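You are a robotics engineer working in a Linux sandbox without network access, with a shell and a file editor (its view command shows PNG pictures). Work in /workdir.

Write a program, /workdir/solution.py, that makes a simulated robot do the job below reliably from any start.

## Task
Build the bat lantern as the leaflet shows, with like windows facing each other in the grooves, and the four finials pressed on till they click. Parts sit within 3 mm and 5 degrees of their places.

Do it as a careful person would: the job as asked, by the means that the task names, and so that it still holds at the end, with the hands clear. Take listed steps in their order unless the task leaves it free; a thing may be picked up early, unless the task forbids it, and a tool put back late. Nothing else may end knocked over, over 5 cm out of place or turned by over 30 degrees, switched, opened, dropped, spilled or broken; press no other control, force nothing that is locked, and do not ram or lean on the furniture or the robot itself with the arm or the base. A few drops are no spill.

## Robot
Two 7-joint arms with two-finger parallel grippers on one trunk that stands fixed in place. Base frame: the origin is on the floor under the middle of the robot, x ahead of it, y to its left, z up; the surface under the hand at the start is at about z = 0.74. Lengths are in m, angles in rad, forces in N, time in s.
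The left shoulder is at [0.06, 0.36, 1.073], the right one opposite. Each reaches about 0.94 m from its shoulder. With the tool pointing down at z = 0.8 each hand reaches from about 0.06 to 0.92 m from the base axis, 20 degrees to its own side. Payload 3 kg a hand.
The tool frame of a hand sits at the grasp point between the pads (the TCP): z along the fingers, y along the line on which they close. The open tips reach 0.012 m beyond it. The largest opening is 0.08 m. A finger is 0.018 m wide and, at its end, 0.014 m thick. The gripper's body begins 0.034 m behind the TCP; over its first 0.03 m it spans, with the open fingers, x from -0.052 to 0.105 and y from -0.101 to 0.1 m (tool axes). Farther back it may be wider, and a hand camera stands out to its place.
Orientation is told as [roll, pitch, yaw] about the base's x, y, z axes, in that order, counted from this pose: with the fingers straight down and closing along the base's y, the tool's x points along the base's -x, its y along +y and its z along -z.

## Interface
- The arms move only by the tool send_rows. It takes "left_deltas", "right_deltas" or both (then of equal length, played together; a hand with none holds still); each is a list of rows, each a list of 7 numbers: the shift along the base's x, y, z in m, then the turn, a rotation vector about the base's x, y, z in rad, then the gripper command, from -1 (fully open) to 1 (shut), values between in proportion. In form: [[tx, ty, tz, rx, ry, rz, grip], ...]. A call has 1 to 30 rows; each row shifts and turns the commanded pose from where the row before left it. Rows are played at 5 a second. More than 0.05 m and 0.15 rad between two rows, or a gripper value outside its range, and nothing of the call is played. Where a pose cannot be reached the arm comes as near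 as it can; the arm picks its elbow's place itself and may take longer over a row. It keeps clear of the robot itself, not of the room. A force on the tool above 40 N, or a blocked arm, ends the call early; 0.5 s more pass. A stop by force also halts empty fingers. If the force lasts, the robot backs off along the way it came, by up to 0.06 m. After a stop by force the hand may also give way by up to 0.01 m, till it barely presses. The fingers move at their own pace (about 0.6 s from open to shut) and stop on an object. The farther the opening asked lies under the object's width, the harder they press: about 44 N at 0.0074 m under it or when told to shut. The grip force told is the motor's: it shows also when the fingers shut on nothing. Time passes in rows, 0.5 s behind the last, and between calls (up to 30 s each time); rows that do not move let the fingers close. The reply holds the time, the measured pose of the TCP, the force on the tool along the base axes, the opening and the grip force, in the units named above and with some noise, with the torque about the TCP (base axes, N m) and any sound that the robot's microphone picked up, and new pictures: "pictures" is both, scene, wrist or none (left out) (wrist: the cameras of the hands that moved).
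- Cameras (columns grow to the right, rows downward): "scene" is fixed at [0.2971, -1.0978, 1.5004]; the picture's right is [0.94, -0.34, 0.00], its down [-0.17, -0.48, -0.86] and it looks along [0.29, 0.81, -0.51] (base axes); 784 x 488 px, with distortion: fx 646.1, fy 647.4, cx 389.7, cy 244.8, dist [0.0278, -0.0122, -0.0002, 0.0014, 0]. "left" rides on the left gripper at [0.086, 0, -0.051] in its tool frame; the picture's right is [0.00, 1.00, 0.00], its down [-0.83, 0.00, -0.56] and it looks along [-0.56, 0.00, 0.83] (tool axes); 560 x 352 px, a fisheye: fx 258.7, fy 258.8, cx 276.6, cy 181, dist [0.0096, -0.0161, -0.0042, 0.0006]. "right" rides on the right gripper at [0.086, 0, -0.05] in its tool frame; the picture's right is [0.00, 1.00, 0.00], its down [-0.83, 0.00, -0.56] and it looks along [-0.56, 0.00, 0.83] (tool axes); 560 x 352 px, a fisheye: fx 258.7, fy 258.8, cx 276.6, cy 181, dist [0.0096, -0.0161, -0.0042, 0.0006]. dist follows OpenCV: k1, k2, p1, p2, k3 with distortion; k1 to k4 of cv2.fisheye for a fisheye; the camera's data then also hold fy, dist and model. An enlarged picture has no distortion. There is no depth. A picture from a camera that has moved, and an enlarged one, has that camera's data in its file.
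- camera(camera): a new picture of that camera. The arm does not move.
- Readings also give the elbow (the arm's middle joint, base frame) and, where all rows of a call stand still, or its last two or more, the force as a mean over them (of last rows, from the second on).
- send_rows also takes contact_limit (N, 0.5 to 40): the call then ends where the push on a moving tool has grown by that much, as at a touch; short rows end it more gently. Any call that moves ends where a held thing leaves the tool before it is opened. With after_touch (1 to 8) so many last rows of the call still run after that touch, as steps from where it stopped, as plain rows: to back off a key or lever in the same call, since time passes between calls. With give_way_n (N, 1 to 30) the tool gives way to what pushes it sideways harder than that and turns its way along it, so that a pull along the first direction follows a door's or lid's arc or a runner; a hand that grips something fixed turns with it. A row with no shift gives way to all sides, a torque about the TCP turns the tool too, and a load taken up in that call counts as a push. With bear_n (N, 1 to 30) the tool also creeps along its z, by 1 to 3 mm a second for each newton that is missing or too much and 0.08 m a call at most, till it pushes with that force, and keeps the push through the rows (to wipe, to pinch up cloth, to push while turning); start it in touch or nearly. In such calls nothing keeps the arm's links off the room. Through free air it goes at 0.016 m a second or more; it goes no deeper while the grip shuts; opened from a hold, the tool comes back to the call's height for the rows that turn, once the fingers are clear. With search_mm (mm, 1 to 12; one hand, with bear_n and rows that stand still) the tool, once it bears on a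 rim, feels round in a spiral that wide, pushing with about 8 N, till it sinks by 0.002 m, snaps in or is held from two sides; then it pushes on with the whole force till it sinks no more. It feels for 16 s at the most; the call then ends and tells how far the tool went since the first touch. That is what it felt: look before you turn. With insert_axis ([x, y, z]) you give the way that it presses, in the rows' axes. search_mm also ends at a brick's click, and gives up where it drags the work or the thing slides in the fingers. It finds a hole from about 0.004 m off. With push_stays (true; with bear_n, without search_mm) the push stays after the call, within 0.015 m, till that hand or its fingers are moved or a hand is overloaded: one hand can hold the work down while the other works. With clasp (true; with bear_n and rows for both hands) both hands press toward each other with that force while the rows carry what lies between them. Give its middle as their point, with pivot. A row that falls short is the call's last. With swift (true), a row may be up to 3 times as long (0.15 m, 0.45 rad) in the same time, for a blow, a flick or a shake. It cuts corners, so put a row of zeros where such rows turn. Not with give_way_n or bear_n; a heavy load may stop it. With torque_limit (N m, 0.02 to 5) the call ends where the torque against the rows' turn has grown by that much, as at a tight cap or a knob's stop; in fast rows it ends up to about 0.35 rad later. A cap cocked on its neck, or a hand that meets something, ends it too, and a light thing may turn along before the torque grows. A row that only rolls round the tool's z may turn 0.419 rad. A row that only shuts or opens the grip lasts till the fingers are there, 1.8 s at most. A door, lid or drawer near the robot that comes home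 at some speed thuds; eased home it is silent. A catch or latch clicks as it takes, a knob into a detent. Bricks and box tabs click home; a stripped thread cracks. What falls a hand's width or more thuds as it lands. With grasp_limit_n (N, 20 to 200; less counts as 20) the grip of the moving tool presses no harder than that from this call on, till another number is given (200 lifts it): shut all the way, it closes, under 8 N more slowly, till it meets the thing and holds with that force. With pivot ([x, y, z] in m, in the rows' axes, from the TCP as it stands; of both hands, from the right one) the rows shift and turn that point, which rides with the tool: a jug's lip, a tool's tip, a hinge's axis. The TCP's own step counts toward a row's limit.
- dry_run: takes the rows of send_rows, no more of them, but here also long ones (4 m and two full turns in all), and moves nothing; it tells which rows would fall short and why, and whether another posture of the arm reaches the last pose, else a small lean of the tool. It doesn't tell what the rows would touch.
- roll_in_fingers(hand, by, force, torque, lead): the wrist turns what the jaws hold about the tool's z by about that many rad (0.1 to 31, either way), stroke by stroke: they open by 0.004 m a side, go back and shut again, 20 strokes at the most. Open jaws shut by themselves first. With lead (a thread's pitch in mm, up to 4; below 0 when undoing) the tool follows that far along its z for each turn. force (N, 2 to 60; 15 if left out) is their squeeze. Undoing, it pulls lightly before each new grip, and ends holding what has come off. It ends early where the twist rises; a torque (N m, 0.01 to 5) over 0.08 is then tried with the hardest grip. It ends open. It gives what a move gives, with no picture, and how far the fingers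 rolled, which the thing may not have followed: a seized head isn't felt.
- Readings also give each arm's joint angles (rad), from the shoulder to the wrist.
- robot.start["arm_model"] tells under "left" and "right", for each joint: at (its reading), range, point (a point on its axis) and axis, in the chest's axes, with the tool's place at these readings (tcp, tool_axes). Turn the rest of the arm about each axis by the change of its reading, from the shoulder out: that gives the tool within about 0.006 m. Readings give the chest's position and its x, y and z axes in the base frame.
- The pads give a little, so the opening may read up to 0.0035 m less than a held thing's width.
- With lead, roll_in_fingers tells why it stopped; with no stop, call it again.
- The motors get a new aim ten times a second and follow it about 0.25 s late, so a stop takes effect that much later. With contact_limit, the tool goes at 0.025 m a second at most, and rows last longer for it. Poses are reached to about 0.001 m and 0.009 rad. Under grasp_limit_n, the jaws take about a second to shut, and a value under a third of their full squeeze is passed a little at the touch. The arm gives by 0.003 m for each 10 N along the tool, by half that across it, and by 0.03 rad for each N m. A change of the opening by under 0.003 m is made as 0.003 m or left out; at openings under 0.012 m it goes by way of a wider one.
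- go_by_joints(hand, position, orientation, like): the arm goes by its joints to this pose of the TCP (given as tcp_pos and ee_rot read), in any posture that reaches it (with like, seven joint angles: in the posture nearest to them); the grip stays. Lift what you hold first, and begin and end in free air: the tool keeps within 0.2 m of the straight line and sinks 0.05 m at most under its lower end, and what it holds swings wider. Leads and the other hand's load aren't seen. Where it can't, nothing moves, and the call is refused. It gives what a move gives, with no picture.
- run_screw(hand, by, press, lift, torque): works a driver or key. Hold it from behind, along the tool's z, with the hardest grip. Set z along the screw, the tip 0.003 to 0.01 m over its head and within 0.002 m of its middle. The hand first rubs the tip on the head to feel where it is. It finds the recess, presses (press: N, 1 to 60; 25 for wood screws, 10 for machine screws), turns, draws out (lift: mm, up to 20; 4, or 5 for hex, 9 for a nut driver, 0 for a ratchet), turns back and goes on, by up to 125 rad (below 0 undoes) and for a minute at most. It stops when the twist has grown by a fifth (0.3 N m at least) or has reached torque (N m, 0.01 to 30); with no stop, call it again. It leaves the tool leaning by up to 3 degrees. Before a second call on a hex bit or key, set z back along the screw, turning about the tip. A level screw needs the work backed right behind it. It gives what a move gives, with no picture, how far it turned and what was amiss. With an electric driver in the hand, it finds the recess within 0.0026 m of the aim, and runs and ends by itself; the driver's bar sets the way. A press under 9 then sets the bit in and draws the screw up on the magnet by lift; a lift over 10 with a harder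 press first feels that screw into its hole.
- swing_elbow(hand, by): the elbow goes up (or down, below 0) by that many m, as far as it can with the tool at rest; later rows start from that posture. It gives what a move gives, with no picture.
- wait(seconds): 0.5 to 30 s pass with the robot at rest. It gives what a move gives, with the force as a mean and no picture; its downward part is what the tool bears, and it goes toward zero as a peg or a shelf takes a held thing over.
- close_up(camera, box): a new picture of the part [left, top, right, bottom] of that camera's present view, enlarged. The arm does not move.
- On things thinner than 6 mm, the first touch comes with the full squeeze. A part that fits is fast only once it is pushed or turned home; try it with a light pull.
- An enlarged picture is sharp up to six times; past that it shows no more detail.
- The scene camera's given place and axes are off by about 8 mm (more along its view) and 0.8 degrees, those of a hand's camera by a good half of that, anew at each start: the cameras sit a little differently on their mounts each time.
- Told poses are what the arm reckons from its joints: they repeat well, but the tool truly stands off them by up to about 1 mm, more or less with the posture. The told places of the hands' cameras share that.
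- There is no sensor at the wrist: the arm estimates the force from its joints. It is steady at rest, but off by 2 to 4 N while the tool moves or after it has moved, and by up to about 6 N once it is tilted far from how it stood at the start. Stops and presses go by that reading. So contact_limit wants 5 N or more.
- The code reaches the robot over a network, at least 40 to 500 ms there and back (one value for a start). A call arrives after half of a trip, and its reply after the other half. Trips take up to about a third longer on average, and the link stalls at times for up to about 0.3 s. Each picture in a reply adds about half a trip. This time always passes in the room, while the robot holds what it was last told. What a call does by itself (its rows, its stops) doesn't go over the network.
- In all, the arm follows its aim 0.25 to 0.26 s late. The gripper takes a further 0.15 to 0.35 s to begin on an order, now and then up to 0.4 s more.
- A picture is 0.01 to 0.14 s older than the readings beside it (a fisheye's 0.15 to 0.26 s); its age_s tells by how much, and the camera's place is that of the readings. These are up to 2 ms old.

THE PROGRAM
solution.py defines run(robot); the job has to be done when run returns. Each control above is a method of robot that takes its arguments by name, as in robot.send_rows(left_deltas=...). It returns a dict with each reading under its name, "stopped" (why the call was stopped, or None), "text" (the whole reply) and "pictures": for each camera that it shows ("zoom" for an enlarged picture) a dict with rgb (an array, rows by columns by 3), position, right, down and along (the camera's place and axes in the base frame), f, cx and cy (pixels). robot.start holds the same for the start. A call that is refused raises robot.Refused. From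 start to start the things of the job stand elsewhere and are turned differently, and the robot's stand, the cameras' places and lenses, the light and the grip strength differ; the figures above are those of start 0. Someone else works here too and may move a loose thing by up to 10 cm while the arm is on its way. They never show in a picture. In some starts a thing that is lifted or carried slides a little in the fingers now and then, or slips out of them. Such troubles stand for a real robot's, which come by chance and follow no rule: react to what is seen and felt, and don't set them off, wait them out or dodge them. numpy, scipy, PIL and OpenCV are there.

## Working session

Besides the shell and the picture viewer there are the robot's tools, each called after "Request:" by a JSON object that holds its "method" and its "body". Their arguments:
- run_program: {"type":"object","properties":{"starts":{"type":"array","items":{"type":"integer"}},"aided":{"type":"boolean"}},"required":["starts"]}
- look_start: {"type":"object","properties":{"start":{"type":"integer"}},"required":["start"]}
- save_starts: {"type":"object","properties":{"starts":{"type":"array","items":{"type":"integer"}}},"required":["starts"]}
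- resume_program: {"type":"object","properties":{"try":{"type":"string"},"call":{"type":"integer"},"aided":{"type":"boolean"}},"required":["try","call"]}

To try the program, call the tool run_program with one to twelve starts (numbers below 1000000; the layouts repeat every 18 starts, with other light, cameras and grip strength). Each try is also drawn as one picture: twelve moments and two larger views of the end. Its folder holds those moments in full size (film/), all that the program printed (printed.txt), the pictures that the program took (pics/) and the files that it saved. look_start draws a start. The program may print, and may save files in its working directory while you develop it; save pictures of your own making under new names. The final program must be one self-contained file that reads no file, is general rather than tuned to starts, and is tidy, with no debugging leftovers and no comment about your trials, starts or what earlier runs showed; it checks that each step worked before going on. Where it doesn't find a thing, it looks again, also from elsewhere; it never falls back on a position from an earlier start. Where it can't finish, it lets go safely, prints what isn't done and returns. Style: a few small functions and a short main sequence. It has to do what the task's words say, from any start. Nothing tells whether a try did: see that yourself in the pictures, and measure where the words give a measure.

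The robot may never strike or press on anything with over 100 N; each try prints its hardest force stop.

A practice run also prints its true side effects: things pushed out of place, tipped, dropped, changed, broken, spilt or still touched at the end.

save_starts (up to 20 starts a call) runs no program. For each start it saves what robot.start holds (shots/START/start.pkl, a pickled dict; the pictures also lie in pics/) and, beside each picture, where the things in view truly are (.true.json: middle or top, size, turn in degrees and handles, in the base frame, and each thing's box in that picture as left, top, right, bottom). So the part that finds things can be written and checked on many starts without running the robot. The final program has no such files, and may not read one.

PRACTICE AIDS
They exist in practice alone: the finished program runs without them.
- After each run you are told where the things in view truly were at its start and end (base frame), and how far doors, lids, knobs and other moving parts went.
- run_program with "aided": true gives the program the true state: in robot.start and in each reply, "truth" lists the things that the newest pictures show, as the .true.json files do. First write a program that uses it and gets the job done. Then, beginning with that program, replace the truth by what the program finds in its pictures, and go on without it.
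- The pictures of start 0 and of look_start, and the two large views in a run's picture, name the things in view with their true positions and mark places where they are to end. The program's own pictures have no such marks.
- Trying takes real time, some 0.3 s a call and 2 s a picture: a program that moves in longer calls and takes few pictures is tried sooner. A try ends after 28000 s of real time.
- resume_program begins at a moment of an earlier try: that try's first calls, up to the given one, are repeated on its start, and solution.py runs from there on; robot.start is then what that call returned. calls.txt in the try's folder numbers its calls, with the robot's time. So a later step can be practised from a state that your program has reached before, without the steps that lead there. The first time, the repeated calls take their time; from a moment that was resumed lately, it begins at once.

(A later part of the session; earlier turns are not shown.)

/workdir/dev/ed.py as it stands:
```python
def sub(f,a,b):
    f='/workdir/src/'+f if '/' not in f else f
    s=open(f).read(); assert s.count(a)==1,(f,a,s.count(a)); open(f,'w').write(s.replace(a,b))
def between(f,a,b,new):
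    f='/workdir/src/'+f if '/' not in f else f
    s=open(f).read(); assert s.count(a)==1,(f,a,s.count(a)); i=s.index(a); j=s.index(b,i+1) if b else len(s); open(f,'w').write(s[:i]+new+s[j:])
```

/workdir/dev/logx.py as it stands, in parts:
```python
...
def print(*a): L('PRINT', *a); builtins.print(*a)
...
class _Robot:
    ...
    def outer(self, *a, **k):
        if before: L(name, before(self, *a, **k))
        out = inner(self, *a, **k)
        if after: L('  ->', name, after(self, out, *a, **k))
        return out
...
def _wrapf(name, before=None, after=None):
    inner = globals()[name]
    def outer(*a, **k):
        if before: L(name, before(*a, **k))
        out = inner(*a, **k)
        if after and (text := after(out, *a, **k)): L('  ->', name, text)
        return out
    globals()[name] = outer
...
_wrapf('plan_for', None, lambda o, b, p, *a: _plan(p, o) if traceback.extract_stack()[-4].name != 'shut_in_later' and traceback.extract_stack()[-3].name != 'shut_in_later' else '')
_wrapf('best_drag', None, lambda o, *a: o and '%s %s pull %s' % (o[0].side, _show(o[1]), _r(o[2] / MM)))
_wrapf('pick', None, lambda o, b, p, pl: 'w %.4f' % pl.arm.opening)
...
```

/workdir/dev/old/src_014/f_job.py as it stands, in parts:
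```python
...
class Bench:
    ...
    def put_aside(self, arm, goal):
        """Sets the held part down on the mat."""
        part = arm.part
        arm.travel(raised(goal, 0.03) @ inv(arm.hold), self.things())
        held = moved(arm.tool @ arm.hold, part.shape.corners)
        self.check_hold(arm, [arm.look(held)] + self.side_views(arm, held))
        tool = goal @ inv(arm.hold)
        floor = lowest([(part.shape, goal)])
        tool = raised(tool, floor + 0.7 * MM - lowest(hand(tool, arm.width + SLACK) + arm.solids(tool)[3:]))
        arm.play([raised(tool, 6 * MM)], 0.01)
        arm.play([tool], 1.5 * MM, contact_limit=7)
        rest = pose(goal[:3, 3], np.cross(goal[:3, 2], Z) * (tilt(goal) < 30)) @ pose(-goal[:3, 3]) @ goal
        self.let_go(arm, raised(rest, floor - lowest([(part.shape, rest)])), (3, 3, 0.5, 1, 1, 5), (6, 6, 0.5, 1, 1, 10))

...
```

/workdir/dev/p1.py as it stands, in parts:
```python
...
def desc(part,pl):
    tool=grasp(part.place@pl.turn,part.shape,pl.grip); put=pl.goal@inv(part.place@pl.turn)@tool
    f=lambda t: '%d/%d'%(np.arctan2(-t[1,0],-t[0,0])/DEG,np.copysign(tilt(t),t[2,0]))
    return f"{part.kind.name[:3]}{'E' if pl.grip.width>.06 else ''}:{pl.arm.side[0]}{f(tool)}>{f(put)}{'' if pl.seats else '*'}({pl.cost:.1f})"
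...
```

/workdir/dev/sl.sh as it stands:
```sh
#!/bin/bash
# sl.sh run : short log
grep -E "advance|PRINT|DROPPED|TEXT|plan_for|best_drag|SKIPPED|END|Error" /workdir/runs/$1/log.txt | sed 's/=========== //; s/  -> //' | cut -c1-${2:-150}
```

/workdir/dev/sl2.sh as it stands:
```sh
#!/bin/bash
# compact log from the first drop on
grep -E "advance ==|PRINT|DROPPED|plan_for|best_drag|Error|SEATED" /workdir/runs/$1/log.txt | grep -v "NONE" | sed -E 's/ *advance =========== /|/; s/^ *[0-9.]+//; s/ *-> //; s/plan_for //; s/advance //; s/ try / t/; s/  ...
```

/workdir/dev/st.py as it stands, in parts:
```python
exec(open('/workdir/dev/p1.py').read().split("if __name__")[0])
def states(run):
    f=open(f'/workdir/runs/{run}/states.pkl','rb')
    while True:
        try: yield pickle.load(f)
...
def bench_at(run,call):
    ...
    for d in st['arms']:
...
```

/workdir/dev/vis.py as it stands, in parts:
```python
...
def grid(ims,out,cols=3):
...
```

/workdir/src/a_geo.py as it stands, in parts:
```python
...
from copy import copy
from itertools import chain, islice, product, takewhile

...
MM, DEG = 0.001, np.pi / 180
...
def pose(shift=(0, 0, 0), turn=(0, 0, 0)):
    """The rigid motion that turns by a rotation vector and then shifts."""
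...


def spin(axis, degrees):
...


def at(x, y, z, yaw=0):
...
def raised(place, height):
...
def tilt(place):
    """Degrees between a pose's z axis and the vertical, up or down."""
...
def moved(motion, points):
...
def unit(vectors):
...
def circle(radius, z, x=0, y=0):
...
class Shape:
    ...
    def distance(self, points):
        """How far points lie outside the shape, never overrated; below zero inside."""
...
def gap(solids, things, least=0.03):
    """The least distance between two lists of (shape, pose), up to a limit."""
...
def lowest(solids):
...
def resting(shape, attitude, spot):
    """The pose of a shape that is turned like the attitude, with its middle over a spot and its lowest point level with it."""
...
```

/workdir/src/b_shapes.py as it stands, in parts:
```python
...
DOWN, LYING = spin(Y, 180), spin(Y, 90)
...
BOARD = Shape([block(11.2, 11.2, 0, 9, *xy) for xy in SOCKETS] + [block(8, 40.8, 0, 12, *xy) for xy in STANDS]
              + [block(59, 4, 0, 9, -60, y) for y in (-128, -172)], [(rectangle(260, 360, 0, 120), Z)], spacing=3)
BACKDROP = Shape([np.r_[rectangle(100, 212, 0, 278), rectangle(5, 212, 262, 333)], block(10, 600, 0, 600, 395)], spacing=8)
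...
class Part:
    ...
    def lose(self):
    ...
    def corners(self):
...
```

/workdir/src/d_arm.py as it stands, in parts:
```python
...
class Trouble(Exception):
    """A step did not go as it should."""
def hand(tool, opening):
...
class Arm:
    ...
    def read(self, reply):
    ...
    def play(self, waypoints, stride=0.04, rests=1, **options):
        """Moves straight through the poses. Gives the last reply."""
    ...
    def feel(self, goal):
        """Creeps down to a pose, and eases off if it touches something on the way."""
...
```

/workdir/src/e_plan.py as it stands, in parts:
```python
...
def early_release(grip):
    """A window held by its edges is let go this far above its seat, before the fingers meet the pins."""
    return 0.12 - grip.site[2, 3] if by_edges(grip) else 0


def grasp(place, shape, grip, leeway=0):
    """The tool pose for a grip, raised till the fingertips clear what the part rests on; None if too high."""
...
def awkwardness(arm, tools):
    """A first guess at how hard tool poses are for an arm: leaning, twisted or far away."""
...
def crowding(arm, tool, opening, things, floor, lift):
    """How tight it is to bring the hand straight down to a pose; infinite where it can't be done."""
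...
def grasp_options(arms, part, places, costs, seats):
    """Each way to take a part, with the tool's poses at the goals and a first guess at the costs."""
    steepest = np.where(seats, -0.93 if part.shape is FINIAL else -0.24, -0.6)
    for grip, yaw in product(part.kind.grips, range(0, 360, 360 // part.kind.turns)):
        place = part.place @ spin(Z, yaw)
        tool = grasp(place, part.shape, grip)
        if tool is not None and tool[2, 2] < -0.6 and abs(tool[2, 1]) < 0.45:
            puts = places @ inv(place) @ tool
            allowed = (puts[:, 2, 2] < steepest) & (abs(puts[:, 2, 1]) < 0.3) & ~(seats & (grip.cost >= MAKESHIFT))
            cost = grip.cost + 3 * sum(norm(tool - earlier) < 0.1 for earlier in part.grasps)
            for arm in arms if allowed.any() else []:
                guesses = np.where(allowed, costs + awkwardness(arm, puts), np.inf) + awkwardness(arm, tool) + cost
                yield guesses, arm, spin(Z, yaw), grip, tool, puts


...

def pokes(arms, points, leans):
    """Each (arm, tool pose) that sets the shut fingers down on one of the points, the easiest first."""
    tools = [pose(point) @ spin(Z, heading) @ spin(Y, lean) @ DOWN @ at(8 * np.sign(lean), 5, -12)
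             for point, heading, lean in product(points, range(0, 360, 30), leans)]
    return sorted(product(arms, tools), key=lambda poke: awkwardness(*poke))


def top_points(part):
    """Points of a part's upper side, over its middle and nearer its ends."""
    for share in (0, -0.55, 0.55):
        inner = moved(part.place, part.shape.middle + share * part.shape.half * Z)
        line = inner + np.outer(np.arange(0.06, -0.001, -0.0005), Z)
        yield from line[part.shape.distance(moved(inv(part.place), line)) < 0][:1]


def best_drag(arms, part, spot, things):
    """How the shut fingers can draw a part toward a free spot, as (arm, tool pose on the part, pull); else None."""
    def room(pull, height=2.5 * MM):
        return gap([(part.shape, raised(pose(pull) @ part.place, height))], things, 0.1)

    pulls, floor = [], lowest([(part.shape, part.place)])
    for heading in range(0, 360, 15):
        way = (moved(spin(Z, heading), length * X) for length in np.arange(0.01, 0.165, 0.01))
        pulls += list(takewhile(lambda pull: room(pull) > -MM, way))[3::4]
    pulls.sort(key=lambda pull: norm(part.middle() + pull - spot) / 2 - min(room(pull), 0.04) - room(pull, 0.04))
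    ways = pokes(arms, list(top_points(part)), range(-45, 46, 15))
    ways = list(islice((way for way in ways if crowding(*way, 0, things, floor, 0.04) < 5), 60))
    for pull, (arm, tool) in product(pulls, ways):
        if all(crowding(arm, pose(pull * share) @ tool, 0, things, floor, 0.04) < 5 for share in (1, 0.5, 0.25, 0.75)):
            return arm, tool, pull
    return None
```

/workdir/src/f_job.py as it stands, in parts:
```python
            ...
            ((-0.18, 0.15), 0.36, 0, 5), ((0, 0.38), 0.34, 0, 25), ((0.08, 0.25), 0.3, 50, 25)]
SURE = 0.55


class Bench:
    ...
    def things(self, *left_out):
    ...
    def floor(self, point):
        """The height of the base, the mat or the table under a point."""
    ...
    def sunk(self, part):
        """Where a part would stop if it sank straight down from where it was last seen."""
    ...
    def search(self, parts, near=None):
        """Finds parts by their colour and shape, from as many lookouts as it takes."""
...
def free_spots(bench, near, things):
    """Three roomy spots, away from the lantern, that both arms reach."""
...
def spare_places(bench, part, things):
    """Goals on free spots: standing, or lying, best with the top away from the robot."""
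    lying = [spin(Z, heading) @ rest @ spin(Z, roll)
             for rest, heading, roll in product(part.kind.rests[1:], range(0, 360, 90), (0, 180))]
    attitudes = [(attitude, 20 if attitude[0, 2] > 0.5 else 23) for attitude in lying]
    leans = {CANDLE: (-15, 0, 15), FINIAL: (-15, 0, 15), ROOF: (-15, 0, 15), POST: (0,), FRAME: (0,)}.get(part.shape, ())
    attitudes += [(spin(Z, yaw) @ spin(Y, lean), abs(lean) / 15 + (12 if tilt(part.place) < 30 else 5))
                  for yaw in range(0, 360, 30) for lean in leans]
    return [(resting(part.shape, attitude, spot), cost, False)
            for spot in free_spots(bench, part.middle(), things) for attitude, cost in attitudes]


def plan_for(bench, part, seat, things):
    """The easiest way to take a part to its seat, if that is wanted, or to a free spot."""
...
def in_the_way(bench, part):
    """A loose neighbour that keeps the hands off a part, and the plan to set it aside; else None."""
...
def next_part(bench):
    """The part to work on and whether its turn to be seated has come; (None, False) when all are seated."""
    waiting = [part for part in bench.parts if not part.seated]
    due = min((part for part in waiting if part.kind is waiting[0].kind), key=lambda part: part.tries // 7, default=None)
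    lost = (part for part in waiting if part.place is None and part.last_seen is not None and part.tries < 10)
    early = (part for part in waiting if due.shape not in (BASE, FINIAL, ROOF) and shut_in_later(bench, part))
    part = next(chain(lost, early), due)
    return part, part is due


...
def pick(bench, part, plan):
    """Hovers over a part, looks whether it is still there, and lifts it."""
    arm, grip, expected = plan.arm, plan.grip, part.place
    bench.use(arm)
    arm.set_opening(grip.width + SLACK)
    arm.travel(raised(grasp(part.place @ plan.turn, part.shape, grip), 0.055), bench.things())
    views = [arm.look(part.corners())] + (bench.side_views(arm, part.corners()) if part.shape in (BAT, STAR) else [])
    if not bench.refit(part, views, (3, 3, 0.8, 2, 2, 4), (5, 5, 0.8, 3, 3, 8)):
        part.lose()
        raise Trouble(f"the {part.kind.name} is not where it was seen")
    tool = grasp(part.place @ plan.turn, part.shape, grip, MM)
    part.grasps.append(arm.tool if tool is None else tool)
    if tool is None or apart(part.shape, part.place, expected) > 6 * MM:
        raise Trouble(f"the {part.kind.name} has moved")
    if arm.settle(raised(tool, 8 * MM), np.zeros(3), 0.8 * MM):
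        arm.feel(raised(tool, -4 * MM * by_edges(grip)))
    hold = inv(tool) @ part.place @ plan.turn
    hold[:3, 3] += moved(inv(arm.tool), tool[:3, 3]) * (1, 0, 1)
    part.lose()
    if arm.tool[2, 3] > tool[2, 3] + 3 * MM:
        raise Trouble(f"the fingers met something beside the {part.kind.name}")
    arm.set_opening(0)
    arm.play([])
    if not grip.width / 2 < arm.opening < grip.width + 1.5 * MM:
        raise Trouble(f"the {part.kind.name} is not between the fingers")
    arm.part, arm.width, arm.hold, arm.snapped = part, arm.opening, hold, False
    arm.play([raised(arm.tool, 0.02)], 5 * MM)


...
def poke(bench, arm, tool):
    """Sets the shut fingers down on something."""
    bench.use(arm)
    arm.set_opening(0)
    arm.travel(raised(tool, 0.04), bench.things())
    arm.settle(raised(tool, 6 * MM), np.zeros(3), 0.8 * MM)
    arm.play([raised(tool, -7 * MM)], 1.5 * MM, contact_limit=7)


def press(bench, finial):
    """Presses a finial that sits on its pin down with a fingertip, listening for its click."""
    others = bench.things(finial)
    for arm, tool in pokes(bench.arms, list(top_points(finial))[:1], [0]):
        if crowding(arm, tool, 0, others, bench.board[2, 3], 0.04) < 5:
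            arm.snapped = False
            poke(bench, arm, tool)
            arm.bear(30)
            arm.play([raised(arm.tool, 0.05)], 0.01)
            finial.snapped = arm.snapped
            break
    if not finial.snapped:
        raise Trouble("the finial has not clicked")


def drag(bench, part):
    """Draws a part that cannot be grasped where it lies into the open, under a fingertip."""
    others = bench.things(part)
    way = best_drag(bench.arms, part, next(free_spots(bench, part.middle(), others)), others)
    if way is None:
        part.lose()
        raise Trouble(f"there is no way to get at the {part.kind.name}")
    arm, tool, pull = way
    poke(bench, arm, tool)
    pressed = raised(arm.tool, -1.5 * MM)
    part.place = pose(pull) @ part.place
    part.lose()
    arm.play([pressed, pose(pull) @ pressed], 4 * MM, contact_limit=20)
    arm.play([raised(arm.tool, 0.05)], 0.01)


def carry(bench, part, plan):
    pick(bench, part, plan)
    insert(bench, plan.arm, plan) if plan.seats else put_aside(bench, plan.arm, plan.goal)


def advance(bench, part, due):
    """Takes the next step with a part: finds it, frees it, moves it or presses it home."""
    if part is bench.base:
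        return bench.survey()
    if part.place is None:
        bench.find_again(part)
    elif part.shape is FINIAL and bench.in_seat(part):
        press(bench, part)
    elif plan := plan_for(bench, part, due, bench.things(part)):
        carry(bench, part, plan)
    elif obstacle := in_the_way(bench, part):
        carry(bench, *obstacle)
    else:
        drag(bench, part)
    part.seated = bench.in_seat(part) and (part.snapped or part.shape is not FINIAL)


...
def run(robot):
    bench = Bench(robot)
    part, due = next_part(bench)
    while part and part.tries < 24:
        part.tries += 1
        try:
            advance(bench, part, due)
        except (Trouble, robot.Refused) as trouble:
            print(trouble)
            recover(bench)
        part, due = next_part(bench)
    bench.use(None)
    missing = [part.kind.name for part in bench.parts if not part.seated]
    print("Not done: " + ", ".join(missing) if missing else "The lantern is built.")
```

View /tmp/m.png

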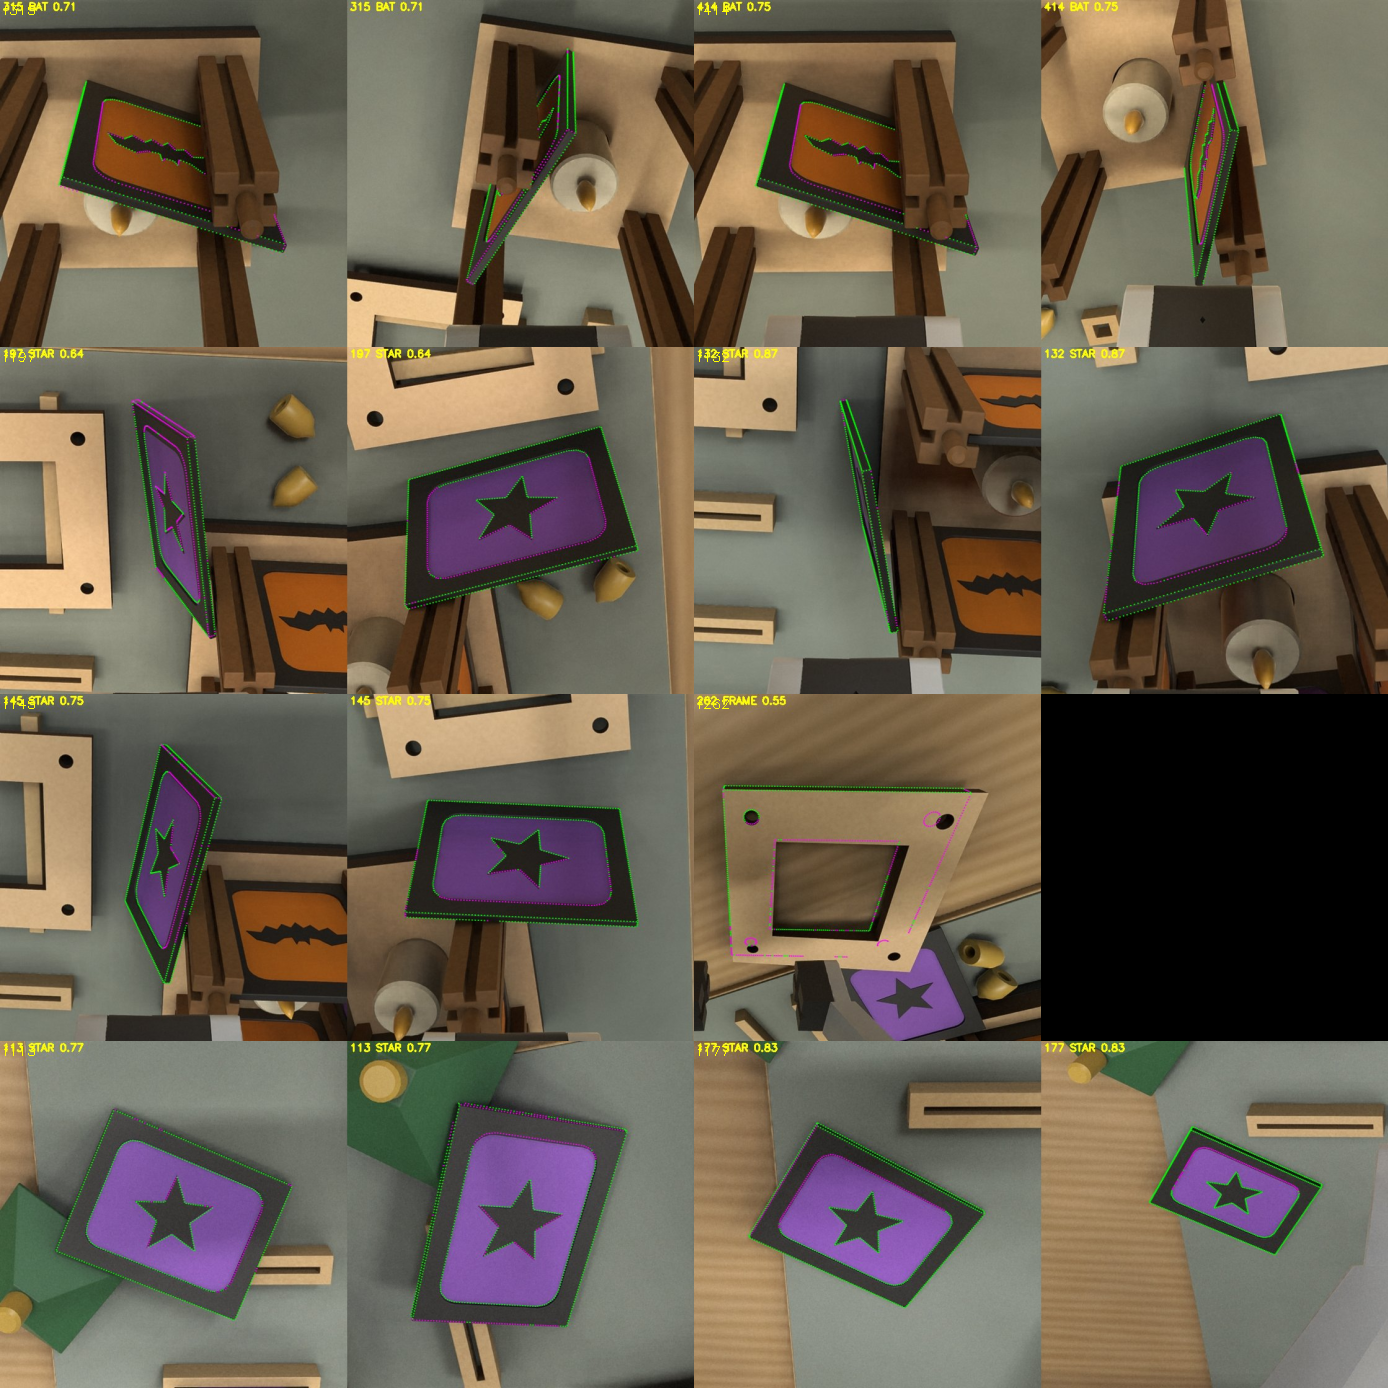

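```bash
cd /workdir && cp -r src dev/old/src_018 && cat > /tmp/e4.py <<'E'
exec(open('/workdir/dev/ed.py').read())
sub('e_plan.py','return 0.12 - grip.site[2, 3]','return 0.122 - grip.site[2, 3]')
sub('e_plan.py','''        if tool is not None and tool[2, 2] < -0.6 and abs(tool[2, 1]) < 0.45:
''','''        if tool is None or tool[2, 2] > -0.6 or abs(tool[2, 1]) > 0.45:
            continue
        if (repeats := sum(norm(tool - earlier) < 0.1 for earlier in part.grasps)) < 2:
''')
sub('e_plan.py','''            cost = grip.cost + 3 * sum(norm(tool - earlier) < 0.1 for earlier in part.grasps)
            for arm in arms if allowed.any() else []:
                guesses = np.where(allowed, costs + awkwardness(arm, puts), np.inf) + awkwardness(arm, tool) + cost
                yield guesses, arm, spin(Z, yaw), grip, tool, puts
''','''            for arm in arms if allowed.any() else []:
                guesses = np.where(allowed, costs + awkwardness(arm, puts), np.inf) + awkwardness(arm, tool)
                yield guesses + grip.cost + 3 * repeats, arm, spin(Z, yaw), grip, tool, puts
''')
between('e_plan.py','def pokes(',None,'''def pokes(arms, points, leans):
    """Each (arm, tool pose) that sets the shut fingers down on one of the points, the easiest first."""
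    tools = [pose(point) @ spin(Z, heading) @ spin(Y, lean) @ DOWN @ at(8 * np.sign(lean), 5, -12)
             for point, heading, lean in product(points, range(0, 360, 30), leans)]
    return sorted(product(arms, tools), key=lambda poke: awkwardness(*poke))


def points_behind(part, direction, floor):
    """From where a fingertip can sweep into a part: on the floor, over the holders or near the part's top."""
    cloud = moved(part.place, part.shape.cloud)
    top = cloud[:, 2].max()
    for height in {floor - 2 * MM, floor + 13.5 * MM, max(top - 8 * MM, floor + 13.5 * MM)}:
        if height < top - 3 * MM:
            above = cloud[cloud[:, 2] > height + MM] * (1, 1, 0)
            line = above.mean(0) - np.outer(np.arange(0.1, 0, -0.002), direction)
            yield line[np.argmax(KDTree(above).query(line)[0] < 0.022)] + height * Z


def best_sweep(arms, part, spot, things, floor):
    """How the shut fingers can sweep a part toward a free spot, as (arm, tool pose behind it, shift); else None."""
    def room(shift, height=2.5 * MM):
        return gap([(part.shape, raised(pose(shift) @ part.place, height))], things, 0.1)

    @cache
    def starts(heading):
        ways = pokes(arms, list(points_behind(part, moved(spin(Z, heading), X), floor)), range(-45, 46, 15))
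        return list(islice((way for way in ways if crowding(*way, 0, everything, floor, 0.04) < 6), 40))

    sweeps, everything = [], things + [(part.shape, part.place)]
    for heading in range(0, 360, 15):
        way = (moved(spin(Z, heading), length * X) for length in np.arange(0.01, 0.125, 0.01))
        sweeps += [(heading, shift) for shift in takewhile(lambda shift: room(shift) > -MM, way)][2::3]
    merits = [min(room(shift), 0.04) + room(shift, 0.04) - norm(part.middle() + shift - spot) / 2 for _, shift in sweeps]
    for index in np.argsort(merits)[::-1]:
        heading, shift = sweeps[index]
        shift = shift + 0.01 * unit(shift)
        for arm, tool in starts(heading):
            if all(crowding(arm, pose(shift * share) @ tool, 0, things, floor, 0.04) < 6 for share in (1, 0.5, 0.25, 0.75)):
                return arm, tool, shift
    return None
''')
sub('a_geo.py','from itertools import','from functools import cache\nfrom itertools import')
sub('f_job.py','''    """Sets the shut fingers down on something."""''','''    """Lowers the shut fingers to a pose, or till they touch something."""''')
sub('f_job.py','''    arm.settle(raised(tool, 6 * MM), np.zeros(3), 0.8 * MM)
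    arm.play([raised(tool, -7 * MM)], 1.5 * MM, contact_limit=7)
''','''    arm.settle(raised(tool, 8 * MM), np.zeros(3), 0.8 * MM)
    arm.feel(tool)
''')
sub('f_job.py','pokes(bench.arms, list(top_points(finial))[:1], [0])','pokes(bench.arms, [moved(finial.place, 19 * MM * Z)], [0])')
between('f_job.py','def drag(','def carry(','''def sweep(bench, part):
    """Sweeps a part that cannot be grasped where it lies into the open, with a fingertip."""
    others, middle = bench.things(part), part.middle()
    way = best_sweep(bench.arms, part, next(free_spots(bench, middle, others)), others, bench.floor(middle))
    if way is None:
        part.lose()
        raise Trouble(f"there is no way to get at the {part.kind.name}")
    arm, tool, shift = way
    poke(bench, arm, tool)
    part.place = pose(shift) @ part.place
    part.lose()
    arm.play([pose(shift) @ arm.tool], 4 * MM, contact_limit=15)
    arm.play([pose(-5 * MM * unit(shift)) @ arm.tool, raised(arm.tool, 0.05)], 0.01)


''')
sub('f_job.py','''    elif obstacle := in_the_way(bench, part):
        carry(bench, *obstacle)
    else:
        drag(bench, part)
''','''    elif part.tries < TURN and not any(map(bench.over_base, part.corners())):
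        part.tries = TURN
    elif obstacle := in_the_way(bench, part):
        carry(bench, *obstacle)
    else:
        sweep(bench, part)
''')
sub('f_job.py','''    """Takes the next step with a part: finds it, frees it, moves it or presses it home."""''','''    """Takes the next step with a part: finds it, presses it home, moves it, lets its like go first, or frees it."""''')
sub('f_job.py','key=lambda part: part.tries // 7','key=lambda part: part.tries // TURN')
sub('f_job.py','part.tries < 24','part.tries < MOST_TRIES')
sub('f_job.py','SURE = 0.55\n','SURE = 0.55  # the share of its edges that must show for a thing to count as seen\nTURN, MOST_TRIES = 7, 40  # steps with one part before another of its kind is taken up, and before giving up\n')
sub('f_job.py','''    return [(resting(part.shape, attitude, spot), cost, False)
            for spot in free_spots(bench, part.middle(), things) for attitude, cost in attitudes]
''','''    goals = []
    for spot in free_spots(bench, part.middle(), things):
        visits = sum(norm(tool[:3, 3] - spot) < 0.06 for tool in part.grasps)
        goals += [(resting(part.shape, attitude, spot), cost + 3 * visits, False) for attitude, cost in attitudes]
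    return goals
''')
sub('/workdir/dev/logx.py',"_wrapf('best_drag'","_wrapf('best_sweep'")
E
python3 /tmp/e4.py; sed -i 's/best_drag/best_sweep/' dev/sl.sh dev/sl2.sh; cat > /tmp/t5.py <<'E'
import os; os.environ['OMP_NUM_THREADS']=os.environ['OPENBLAS_NUM_THREADS']='1'
exec(open('/workdir/dev/st.py').read())
def settle(b,p):
    p.last_seen,place=p.place,p.place; p.place=None; p.place=b.sunk(p)
    if gap([(p.shape,p.place)],b.things(p))>0.002 and abs(p.place[2,1])<0.999:
        n=p.place[:3,1]*np.sign(p.place[2,1]); ax=np.cross(n,Z); R=pose(turn=unit(ax)*np.arccos(n[2]))@p.place; c=p.middle(); c[2]=b.floor(c); Q=resting(p.shape,R,c)
        if gap([(p.shape,raised(Q,MM))],b.things(p))>0: p.place=Q
def one(a):
    run,call,i=a; b=bench_at(run,call); p=b.parts[i]; out=[]; t0=time.time()
    for k in range(7):
        th=b.things(p); pl=plan_for(b,p,True,th)
        if pl is None:
            w=best_sweep(b.arms,p,next(free_spots(b,p.middle(),th)),th,b.floor(p.middle()))
            if w is None: out.append('NONE'); break
            out.append('sw%d,h%d'%(tilt(w[1]),(lowest(hand(w[1],0)[:2])-b.floor(p.middle()))*1e3)+str(np.round(w[2][:2]*1000).astype(int))); p.place=pose(w[2]-0.01*unit(w[2]))@p.place; settle(b,p); continue
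        out.append(desc(p,pl))
        if pl.seats: break
        p.grasps.append(grasp(p.place@pl.turn,p.shape,pl.grip)); p.place=pl.goal
    return '%s %d %.0fs '%(run[-2:],call,time.time()-t0)+' '.join(out)
import re
jobs=[('018_start41',339,6)]
for s,calls in {36:[186],38:[181,247,330],39:[238,351],41:[537,881,924],42:[377,667],43:[281],44:[320,399,494],45:[251,473,570],47:[302,335]}.items():
    txt=open(f'/workdir/runs/018_start{s}/log.txt').read()
    jobs+=[(f'018_start{s}',c,int(re.search(r'#(\d+) try \d+ call %d\n'%c,txt).group(1))) for c in calls]
from multiprocessing import Pool
with Pool(2) as pool:
    for r in pool.imap(one,jobs): print(r,flush=True)
E
python3 /tmp/t5.py
```

```text
41 339 0s batE:l-179/-14>-179/74(20.1)
36 186 2s NONE
38 181 0s NONE
38 247 7s sw29,h13[20 35] sw0,h15[-10 -39] sw0,h15[  0 -40] NONE
38 330 11s sw29,h19[10 39] sw0,h19[-10 -39] sw29,h13[10 39] sw0,h18[-10 -39] sw29,h13[10 39] sw0,h18[-10 -39] sw29,h13[10 39]
39 238 2s sw0,h13[-126   34] sw0,h13[-113   65] staE:l-113/45>-90/-45(12.0)
39 351 45s sw29,h-2[ 28 -28] NONE
41 537 1s sw0,h80[20 35] batE:l-19/-5>0/0(4.5)
41 881 9s NONE
41 924 9s NONE
42 377 3s sw45,h56[-126   34] staE:l-173/45>-93/-45(11.9)
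42 667 1s sw0,h-2[-26 -97] staE:r49/0>180/0*(30.2) staE:l0/45>-93/-45(11.0)
43 281 17s sw0,h13[-18  68] sw0,h13[ 0 70] sw14,h-2[ 0 40] sw14,h-2[  0 -40] sw14,h-2[ 0 40] sw14,h-2[  0 -40] sw14,h-2[ 0 40]
44 320 17s sw0,h13[-18  68] sw0,h13[ 0 70] sw14,h-2[ 0 40] sw14,h-2[  0 -40] sw14,h-2[ 0 40] sw14,h-2[  0 -40] sw14,h-2[ 0 40]
44 399 9s sw0,h13[ 0 40] sw0,h-2[-10  39] sw0,h-2[10 39] sw14,h-2[-10  39] sw14,h-2[  0 -70] sw0,h-2[10 39] sw14,h-2[-10  39]
44 494 9s sw0,h-2[-10  39] sw0,h-2[ 0 40] sw0,h-2[ 10 -39] sw14,h-2[  0 -40] sw0,h-2[-10  39] sw0,h-2[ 0 40] sw0,h-2[ 10 -39]
45 251 1s NONE
45 473 9s sw29,h13[  0 100] sw0,h-2[  0 -40] sw14,h-2[ 0 40] sw0,h-2[  0 -40] sw14,h-2[ 0 40] sw0,h-2[  0 -40] sw14,h-2[ 0 40]
45 570 3s sw0,h-2[-20  35] staE:r149/-2>0/0*(30.7) staE:l0/45>-97/-45(12.7)
47 302 6s sw0,h81[ 35 -20] staE:r99/-8>87/-14(5.6)
47 335 31s sw14,h58[ 35 -20] sw29,h57[-39  10] sw0,h58[ 39 -10] sw29,h57[-39  10] sw0,h58[ 39 -10] sw29,h57[-39  10] sw0,h58[ 39 -10]
```

```bash
cd /workdir && cat > /tmp/e5.py <<'E'
exec(open('/workdir/dev/ed.py').read())
between('e_plan.py','def points_behind(',None,'''def points_behind(part, heading, floor):
    """From where a fingertip can sweep into a part: on the floor, over the holders or near the part's top."""
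    cloud = moved(part.place, part.shape.cloud)
    top = cloud[:, 2].max()
    heights = {floor - 2 * MM, floor + 13.5 * MM, max(top - 8 * MM, floor + 13.5 * MM)}
    for height, aside in product([height for height in heights if height < top - 3 * MM], (0, -0.3, 0.3, -0.6, 0.6)):
        above = moved(spin(Z, -heading), cloud[cloud[:, 2] > height + MM] * (1, 1, 0))
        line = above.mean(0) + aside * np.ptp(above[:, 1]) / 2 * Y - np.outer(np.arange(0.1, 0, -0.002), X)
        yield moved(spin(Z, heading), line[np.argmax(KDTree(above).query(line)[0] < 0.022)]) + height * Z, abs(aside)


def points_on(part, heading, floor):
    """Where a fingertip can press on a part to draw it along, which it follows only in part."""
    for aside in (0, -0.55, 0.55):
        inner = moved(part.place, part.shape.middle + aside * part.shape.half * Z)
        line = inner + np.outer(np.arange(0.06, -0.001, -0.0005), Z)
        for point in line[part.shape.distance(moved(inv(part.place), line)) < 0][:1]:
            yield point - 3 * MM * Z, abs(aside)


def best_sweep(arms, part, spot, things, floor):
    """How the shut fingers can move a part toward a free spot, as (arm, first tool pose, shift); else None."""
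    def room(shift, height=2.5 * MM):
        return gap([(part.shape, raised(pose(shift) @ part.place, height))], things, 0.1)

    def merit(shift):
        return min(room(shift), 0.04) + room(shift, 0.04) - norm(part.middle() + shift - spot) / 2

    @cache
    def starts(points, heading):
        ways = pokes(arms, list(points(part, heading, floor)), range(-45, 46, 15))
        ways = (way for way in ways if gap(hand(raised(way[1], 9 * MM), 0), [(part.shape, part.place)]) > 0)
        return list(islice((way for way in ways if crowding(*way, 0, things, floor, 0.04) < 6), 80))

    sweeps = []
    for heading in range(0, 360, 15):
        way = (moved(spin(Z, heading), length * X) for length in np.arange(0.01, 0.155, 0.01))
        sweeps += [(heading, shift) for shift in takewhile(lambda shift: room(shift) > -MM, way)][2::3]
    sweeps.sort(key=lambda sweep: -merit(sweep[1]))
    tries = [(points_behind, heading, shift) for heading, shift in sweeps if merit(shift) > merit(0 * X)]
    for points, heading, shift in tries + [(points_on, 0, shift) for _, shift in sweeps]:
        shift = shift + 0.01 * unit(shift)
        for arm, tool in starts(points, heading):
            if all(crowding(arm, pose(shift * share) @ tool, 0, things, floor, 0.04) < 6 for share in (1, 0.5, 0.25, 0.75)):
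                return arm, tool, shift
    return None
''')
between('e_plan.py','def pokes(','def points_behind','''def pokes(arms, points, leans):
    """Each (arm, tool pose) that sets the shut fingers down on one of the (point, cost), the easiest first."""
    ways = [(arm, pose(point) @ spin(Z, heading) @ spin(Y, lean) @ DOWN @ at(8 * np.sign(lean), 5, -12), cost)
            for arm, (point, cost), heading, lean in product(arms, points, range(0, 360, 30), leans)]
    return [way[:2] for way in sorted(ways, key=lambda way: awkwardness(*way[:2]) + 5 * way[2])]


''')
sub('f_job.py','[moved(finial.place, 19 * MM * Z)]','[(moved(finial.place, 19 * MM * Z), 0)]')
sub('f_job.py','''    arm.feel(tool)
''','''    arm.play([tool], 1.5 * MM, contact_limit=7)
''')
sub('f_job.py','''    arm.play([pose(shift) @ arm.tool], 4 * MM, contact_limit=15)
''','''    tool = raised(tool, max(0, arm.tool[2, 3] - MM - tool[2, 3]))
    arm.play([tool, pose(shift) @ tool], 4 * MM, contact_limit=15)
''')
E
python3 /tmp/e5.py; sed -i "s/out.append('sw%d,h%d'%/top=gap(hand(w[1],0),[(p.shape,p.place)])<0; out.append('T'*top+'sw%d,h%d'%/; s/p.place=pose(w\[2\]-0.01\*unit(w\[2\]))/p.place=pose((w[2]-0.01*unit(w[2]))*(0.3 if top else 1))/; s/'T'\*top/'T'*int(top)/" /tmp/t5.py; python3 /tmp/t5.py
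```

```text
41 339 0s batE:l-179/-14>-179/74(20.1)
36 186 10s NONE
38 181 0s NONE
38 247 11s Tsw14,h15[20 35] Tsw14,h15[ 10 -39] Tsw14,h15[10 39] Tsw14,h15[  0 -40] Tsw14,h15[10 39] Tsw14,h15[  0 -40] Tsw14,h15[ 0 40]
38 330 13s Tsw29,h14[10 39] Tsw14,h13[  0 -40] Tsw29,h13[10 39] Tsw14,h13[  0 -40] Tsw29,h13[ 0 40] Tsw14,h13[  0 -40] Tsw29,h13[ 0 40]
39 238 6s sw0,h16[-155   41] staE:r-113/45>89/-45(12.3)
39 351 79s Tsw29,h0[-10  39] Tsw29,h0[ 0 40] Tsw29,h0[ 0 40] Tsw29,h0[  0 -40] Tsw29,h0[ 0 40] Tsw29,h0[  0 -40] Tsw29,h0[ 0 40]
41 537 1s Tsw14,h80[20 35] batE:l-19/-5>0/0(5.5)
41 881 68s Tsw44,h22[-49  49] Tsw45,h22[-28  28] Tsw14,h-2[-155   41] sw30,h13[-155  -41] batE:l-152/-30>-179/59(18.7)
41 924 46s Tsw30,h9[-28  28] Tsw14,h10[10 39] sw14,h-2[-160    0] batE:l20/12>0/0*(31.5) batE:l180/-14>-179/74(16.1)
42 377 6s sw44,h12[-160    0] staE:l-173/45>-93/-45(11.8)
42 667 2s sw0,h13[-26 -97] staE:r49/0>180/0*(30.2) staE:l0/45>-93/-45(11.0)
43 281 24s Tsw0,h13[-18  68] Tsw0,h13[-10  39] Tsw0,h13[-10  39] Tsw0,h13[-10  39] sw0,h13[  0 100] sw14,h-2[-10  39] sw14,h-2[-10 -39]
44 320 18s Tsw0,h13[-18  68] Tsw0,h13[-18  68] Tsw0,h13[-10  39] sw0,h13[  0 100] sw14,h-2[-26  97] sw0,h-2[  0 -40] Tsw14,h0[ 10 -39]
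44 399 14s sw0,h13[ 0 40] sw0,h-2[-10  39] sw0,h-2[  0 -40] Tsw0,h0[ 0 40] Tsw0,h0[ 0 70] sw14,h-2[ 0 70] Tsw0,h0[  0 -70]
44 494 13s Tsw0,h0[ 0 40] Tsw0,h1[ 0 40] Tsw14,h0[ 0 70] sw14,h-2[  0 -40] Tsw0,h1[ 0 40] Tsw14,h0[ 0 70] sw14,h-2[  0 -40]
45 251 35s Tsw14,h17[18 68] Tsw14,h17[18 68] sw44,h30[35 61] sw14,h31[ 41 155] sw0,h31[ 0 70] Tsw30,h17[ 0 40] Tsw14,h-2[-10  39]
45 473 16s sw29,h13[  0 100] sw14,h-2[18 68] sw14,h-2[ 0 40] staE:l-119/14>180/14*(34.7) staE:r0/29>82/-59(14.9)
45 570 3s sw0,h-2[-18  68] staE:r-30/32>-180/29*(34.1) staE:l0/45>-97/-45(12.7)
47 302 20s sw0,h81[ 35 -20] staE:r99/-8>87/-14(5.6)
47 335 21s sw14,h58[ 28 -28] sw45,h57[-155   41] Tsw0,h13[-113  113] staE:r167/45>87/-45(12.0)
```

```bash
cd /workdir && cat > /tmp/t6.py <<'E'
exec(open('/tmp/t5.py').read().split("def one")[0])
import re
def px(b,p): q=moved(inv(b.board),p)[...,:2]*1000; return np.round(np.stack([400-q[...,1],260-q[...,0]],-1)*0.8).astype(np.int32)
def poly(im,b,shape,P,c,t=1): cv2.polylines(im,[cv2.convexHull(px(b,moved(P,shape.corners)))],True,c,t)
def one(a):
    run,call,i=a; b=bench_at(run,call); p=b.parts[i]; im=np.full((440,660,3),255,np.uint8)
    for s,P in b.things(p):
        if s in (BOARD,BACKDROP):
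            for q in px(b,moved(P,s.points[s.points[:,2]<0.02])): cv2.circle(im,tuple(q.tolist()),1,(120,120,120),-1)
        else: poly(im,b,s,P,(0,0,0))
    cols=[(0,0,255),(0,140,255),(0,200,0),(255,0,0),(255,0,255),(200,200,0)]
    for k in range(6):
        poly(im,b,p.shape,p.place,cols[k],2)
        th=b.things(p); pl=plan_for(b,p,True,th)
        if pl: break
        spot=next(free_spots(b,p.middle(),th)); cv2.circle(im,tuple(px(b,spot).tolist()),8-k,cols[k],1)
        w=best_sweep(b.arms,p,spot,th,b.floor(p.middle()))
        if w is None: break
        top=gap(hand(w[1],0),[(p.shape,p.place)])<0
        cv2.arrowedLine(im,tuple(px(b,w[1][:3,3]).tolist()),tuple(px(b,w[1][:3,3]+w[2]).tolist()),cols[k],1 if top else 2)
        p.place=pose((w[2]-0.01*unit(w[2]))*(0.3 if top else 1))@p.place; settle(b,p)
    cv2.putText(im,f'{run} {call}',(5,15),0,0.5,(0,0,0)); return im
jobs=[]
for s,calls in {38:[247],39:[351],43:[281],44:[320,494],45:[251]}.items():
    txt=open(f'/workdir/runs/018_start{s}/log.txt').read()
    jobs+=[(f'018_start{s}',c,int(re.search(r'#(\d+) try \d+ call %d\n'%c,txt).group(1))) for c in calls]
from multiprocessing import Pool
with Pool(2) as pool: grid(pool.map(one,jobs,1),'/tmp/m.png',2)
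E
python3 /tmp/t6.py
```

```text
(no output)
```

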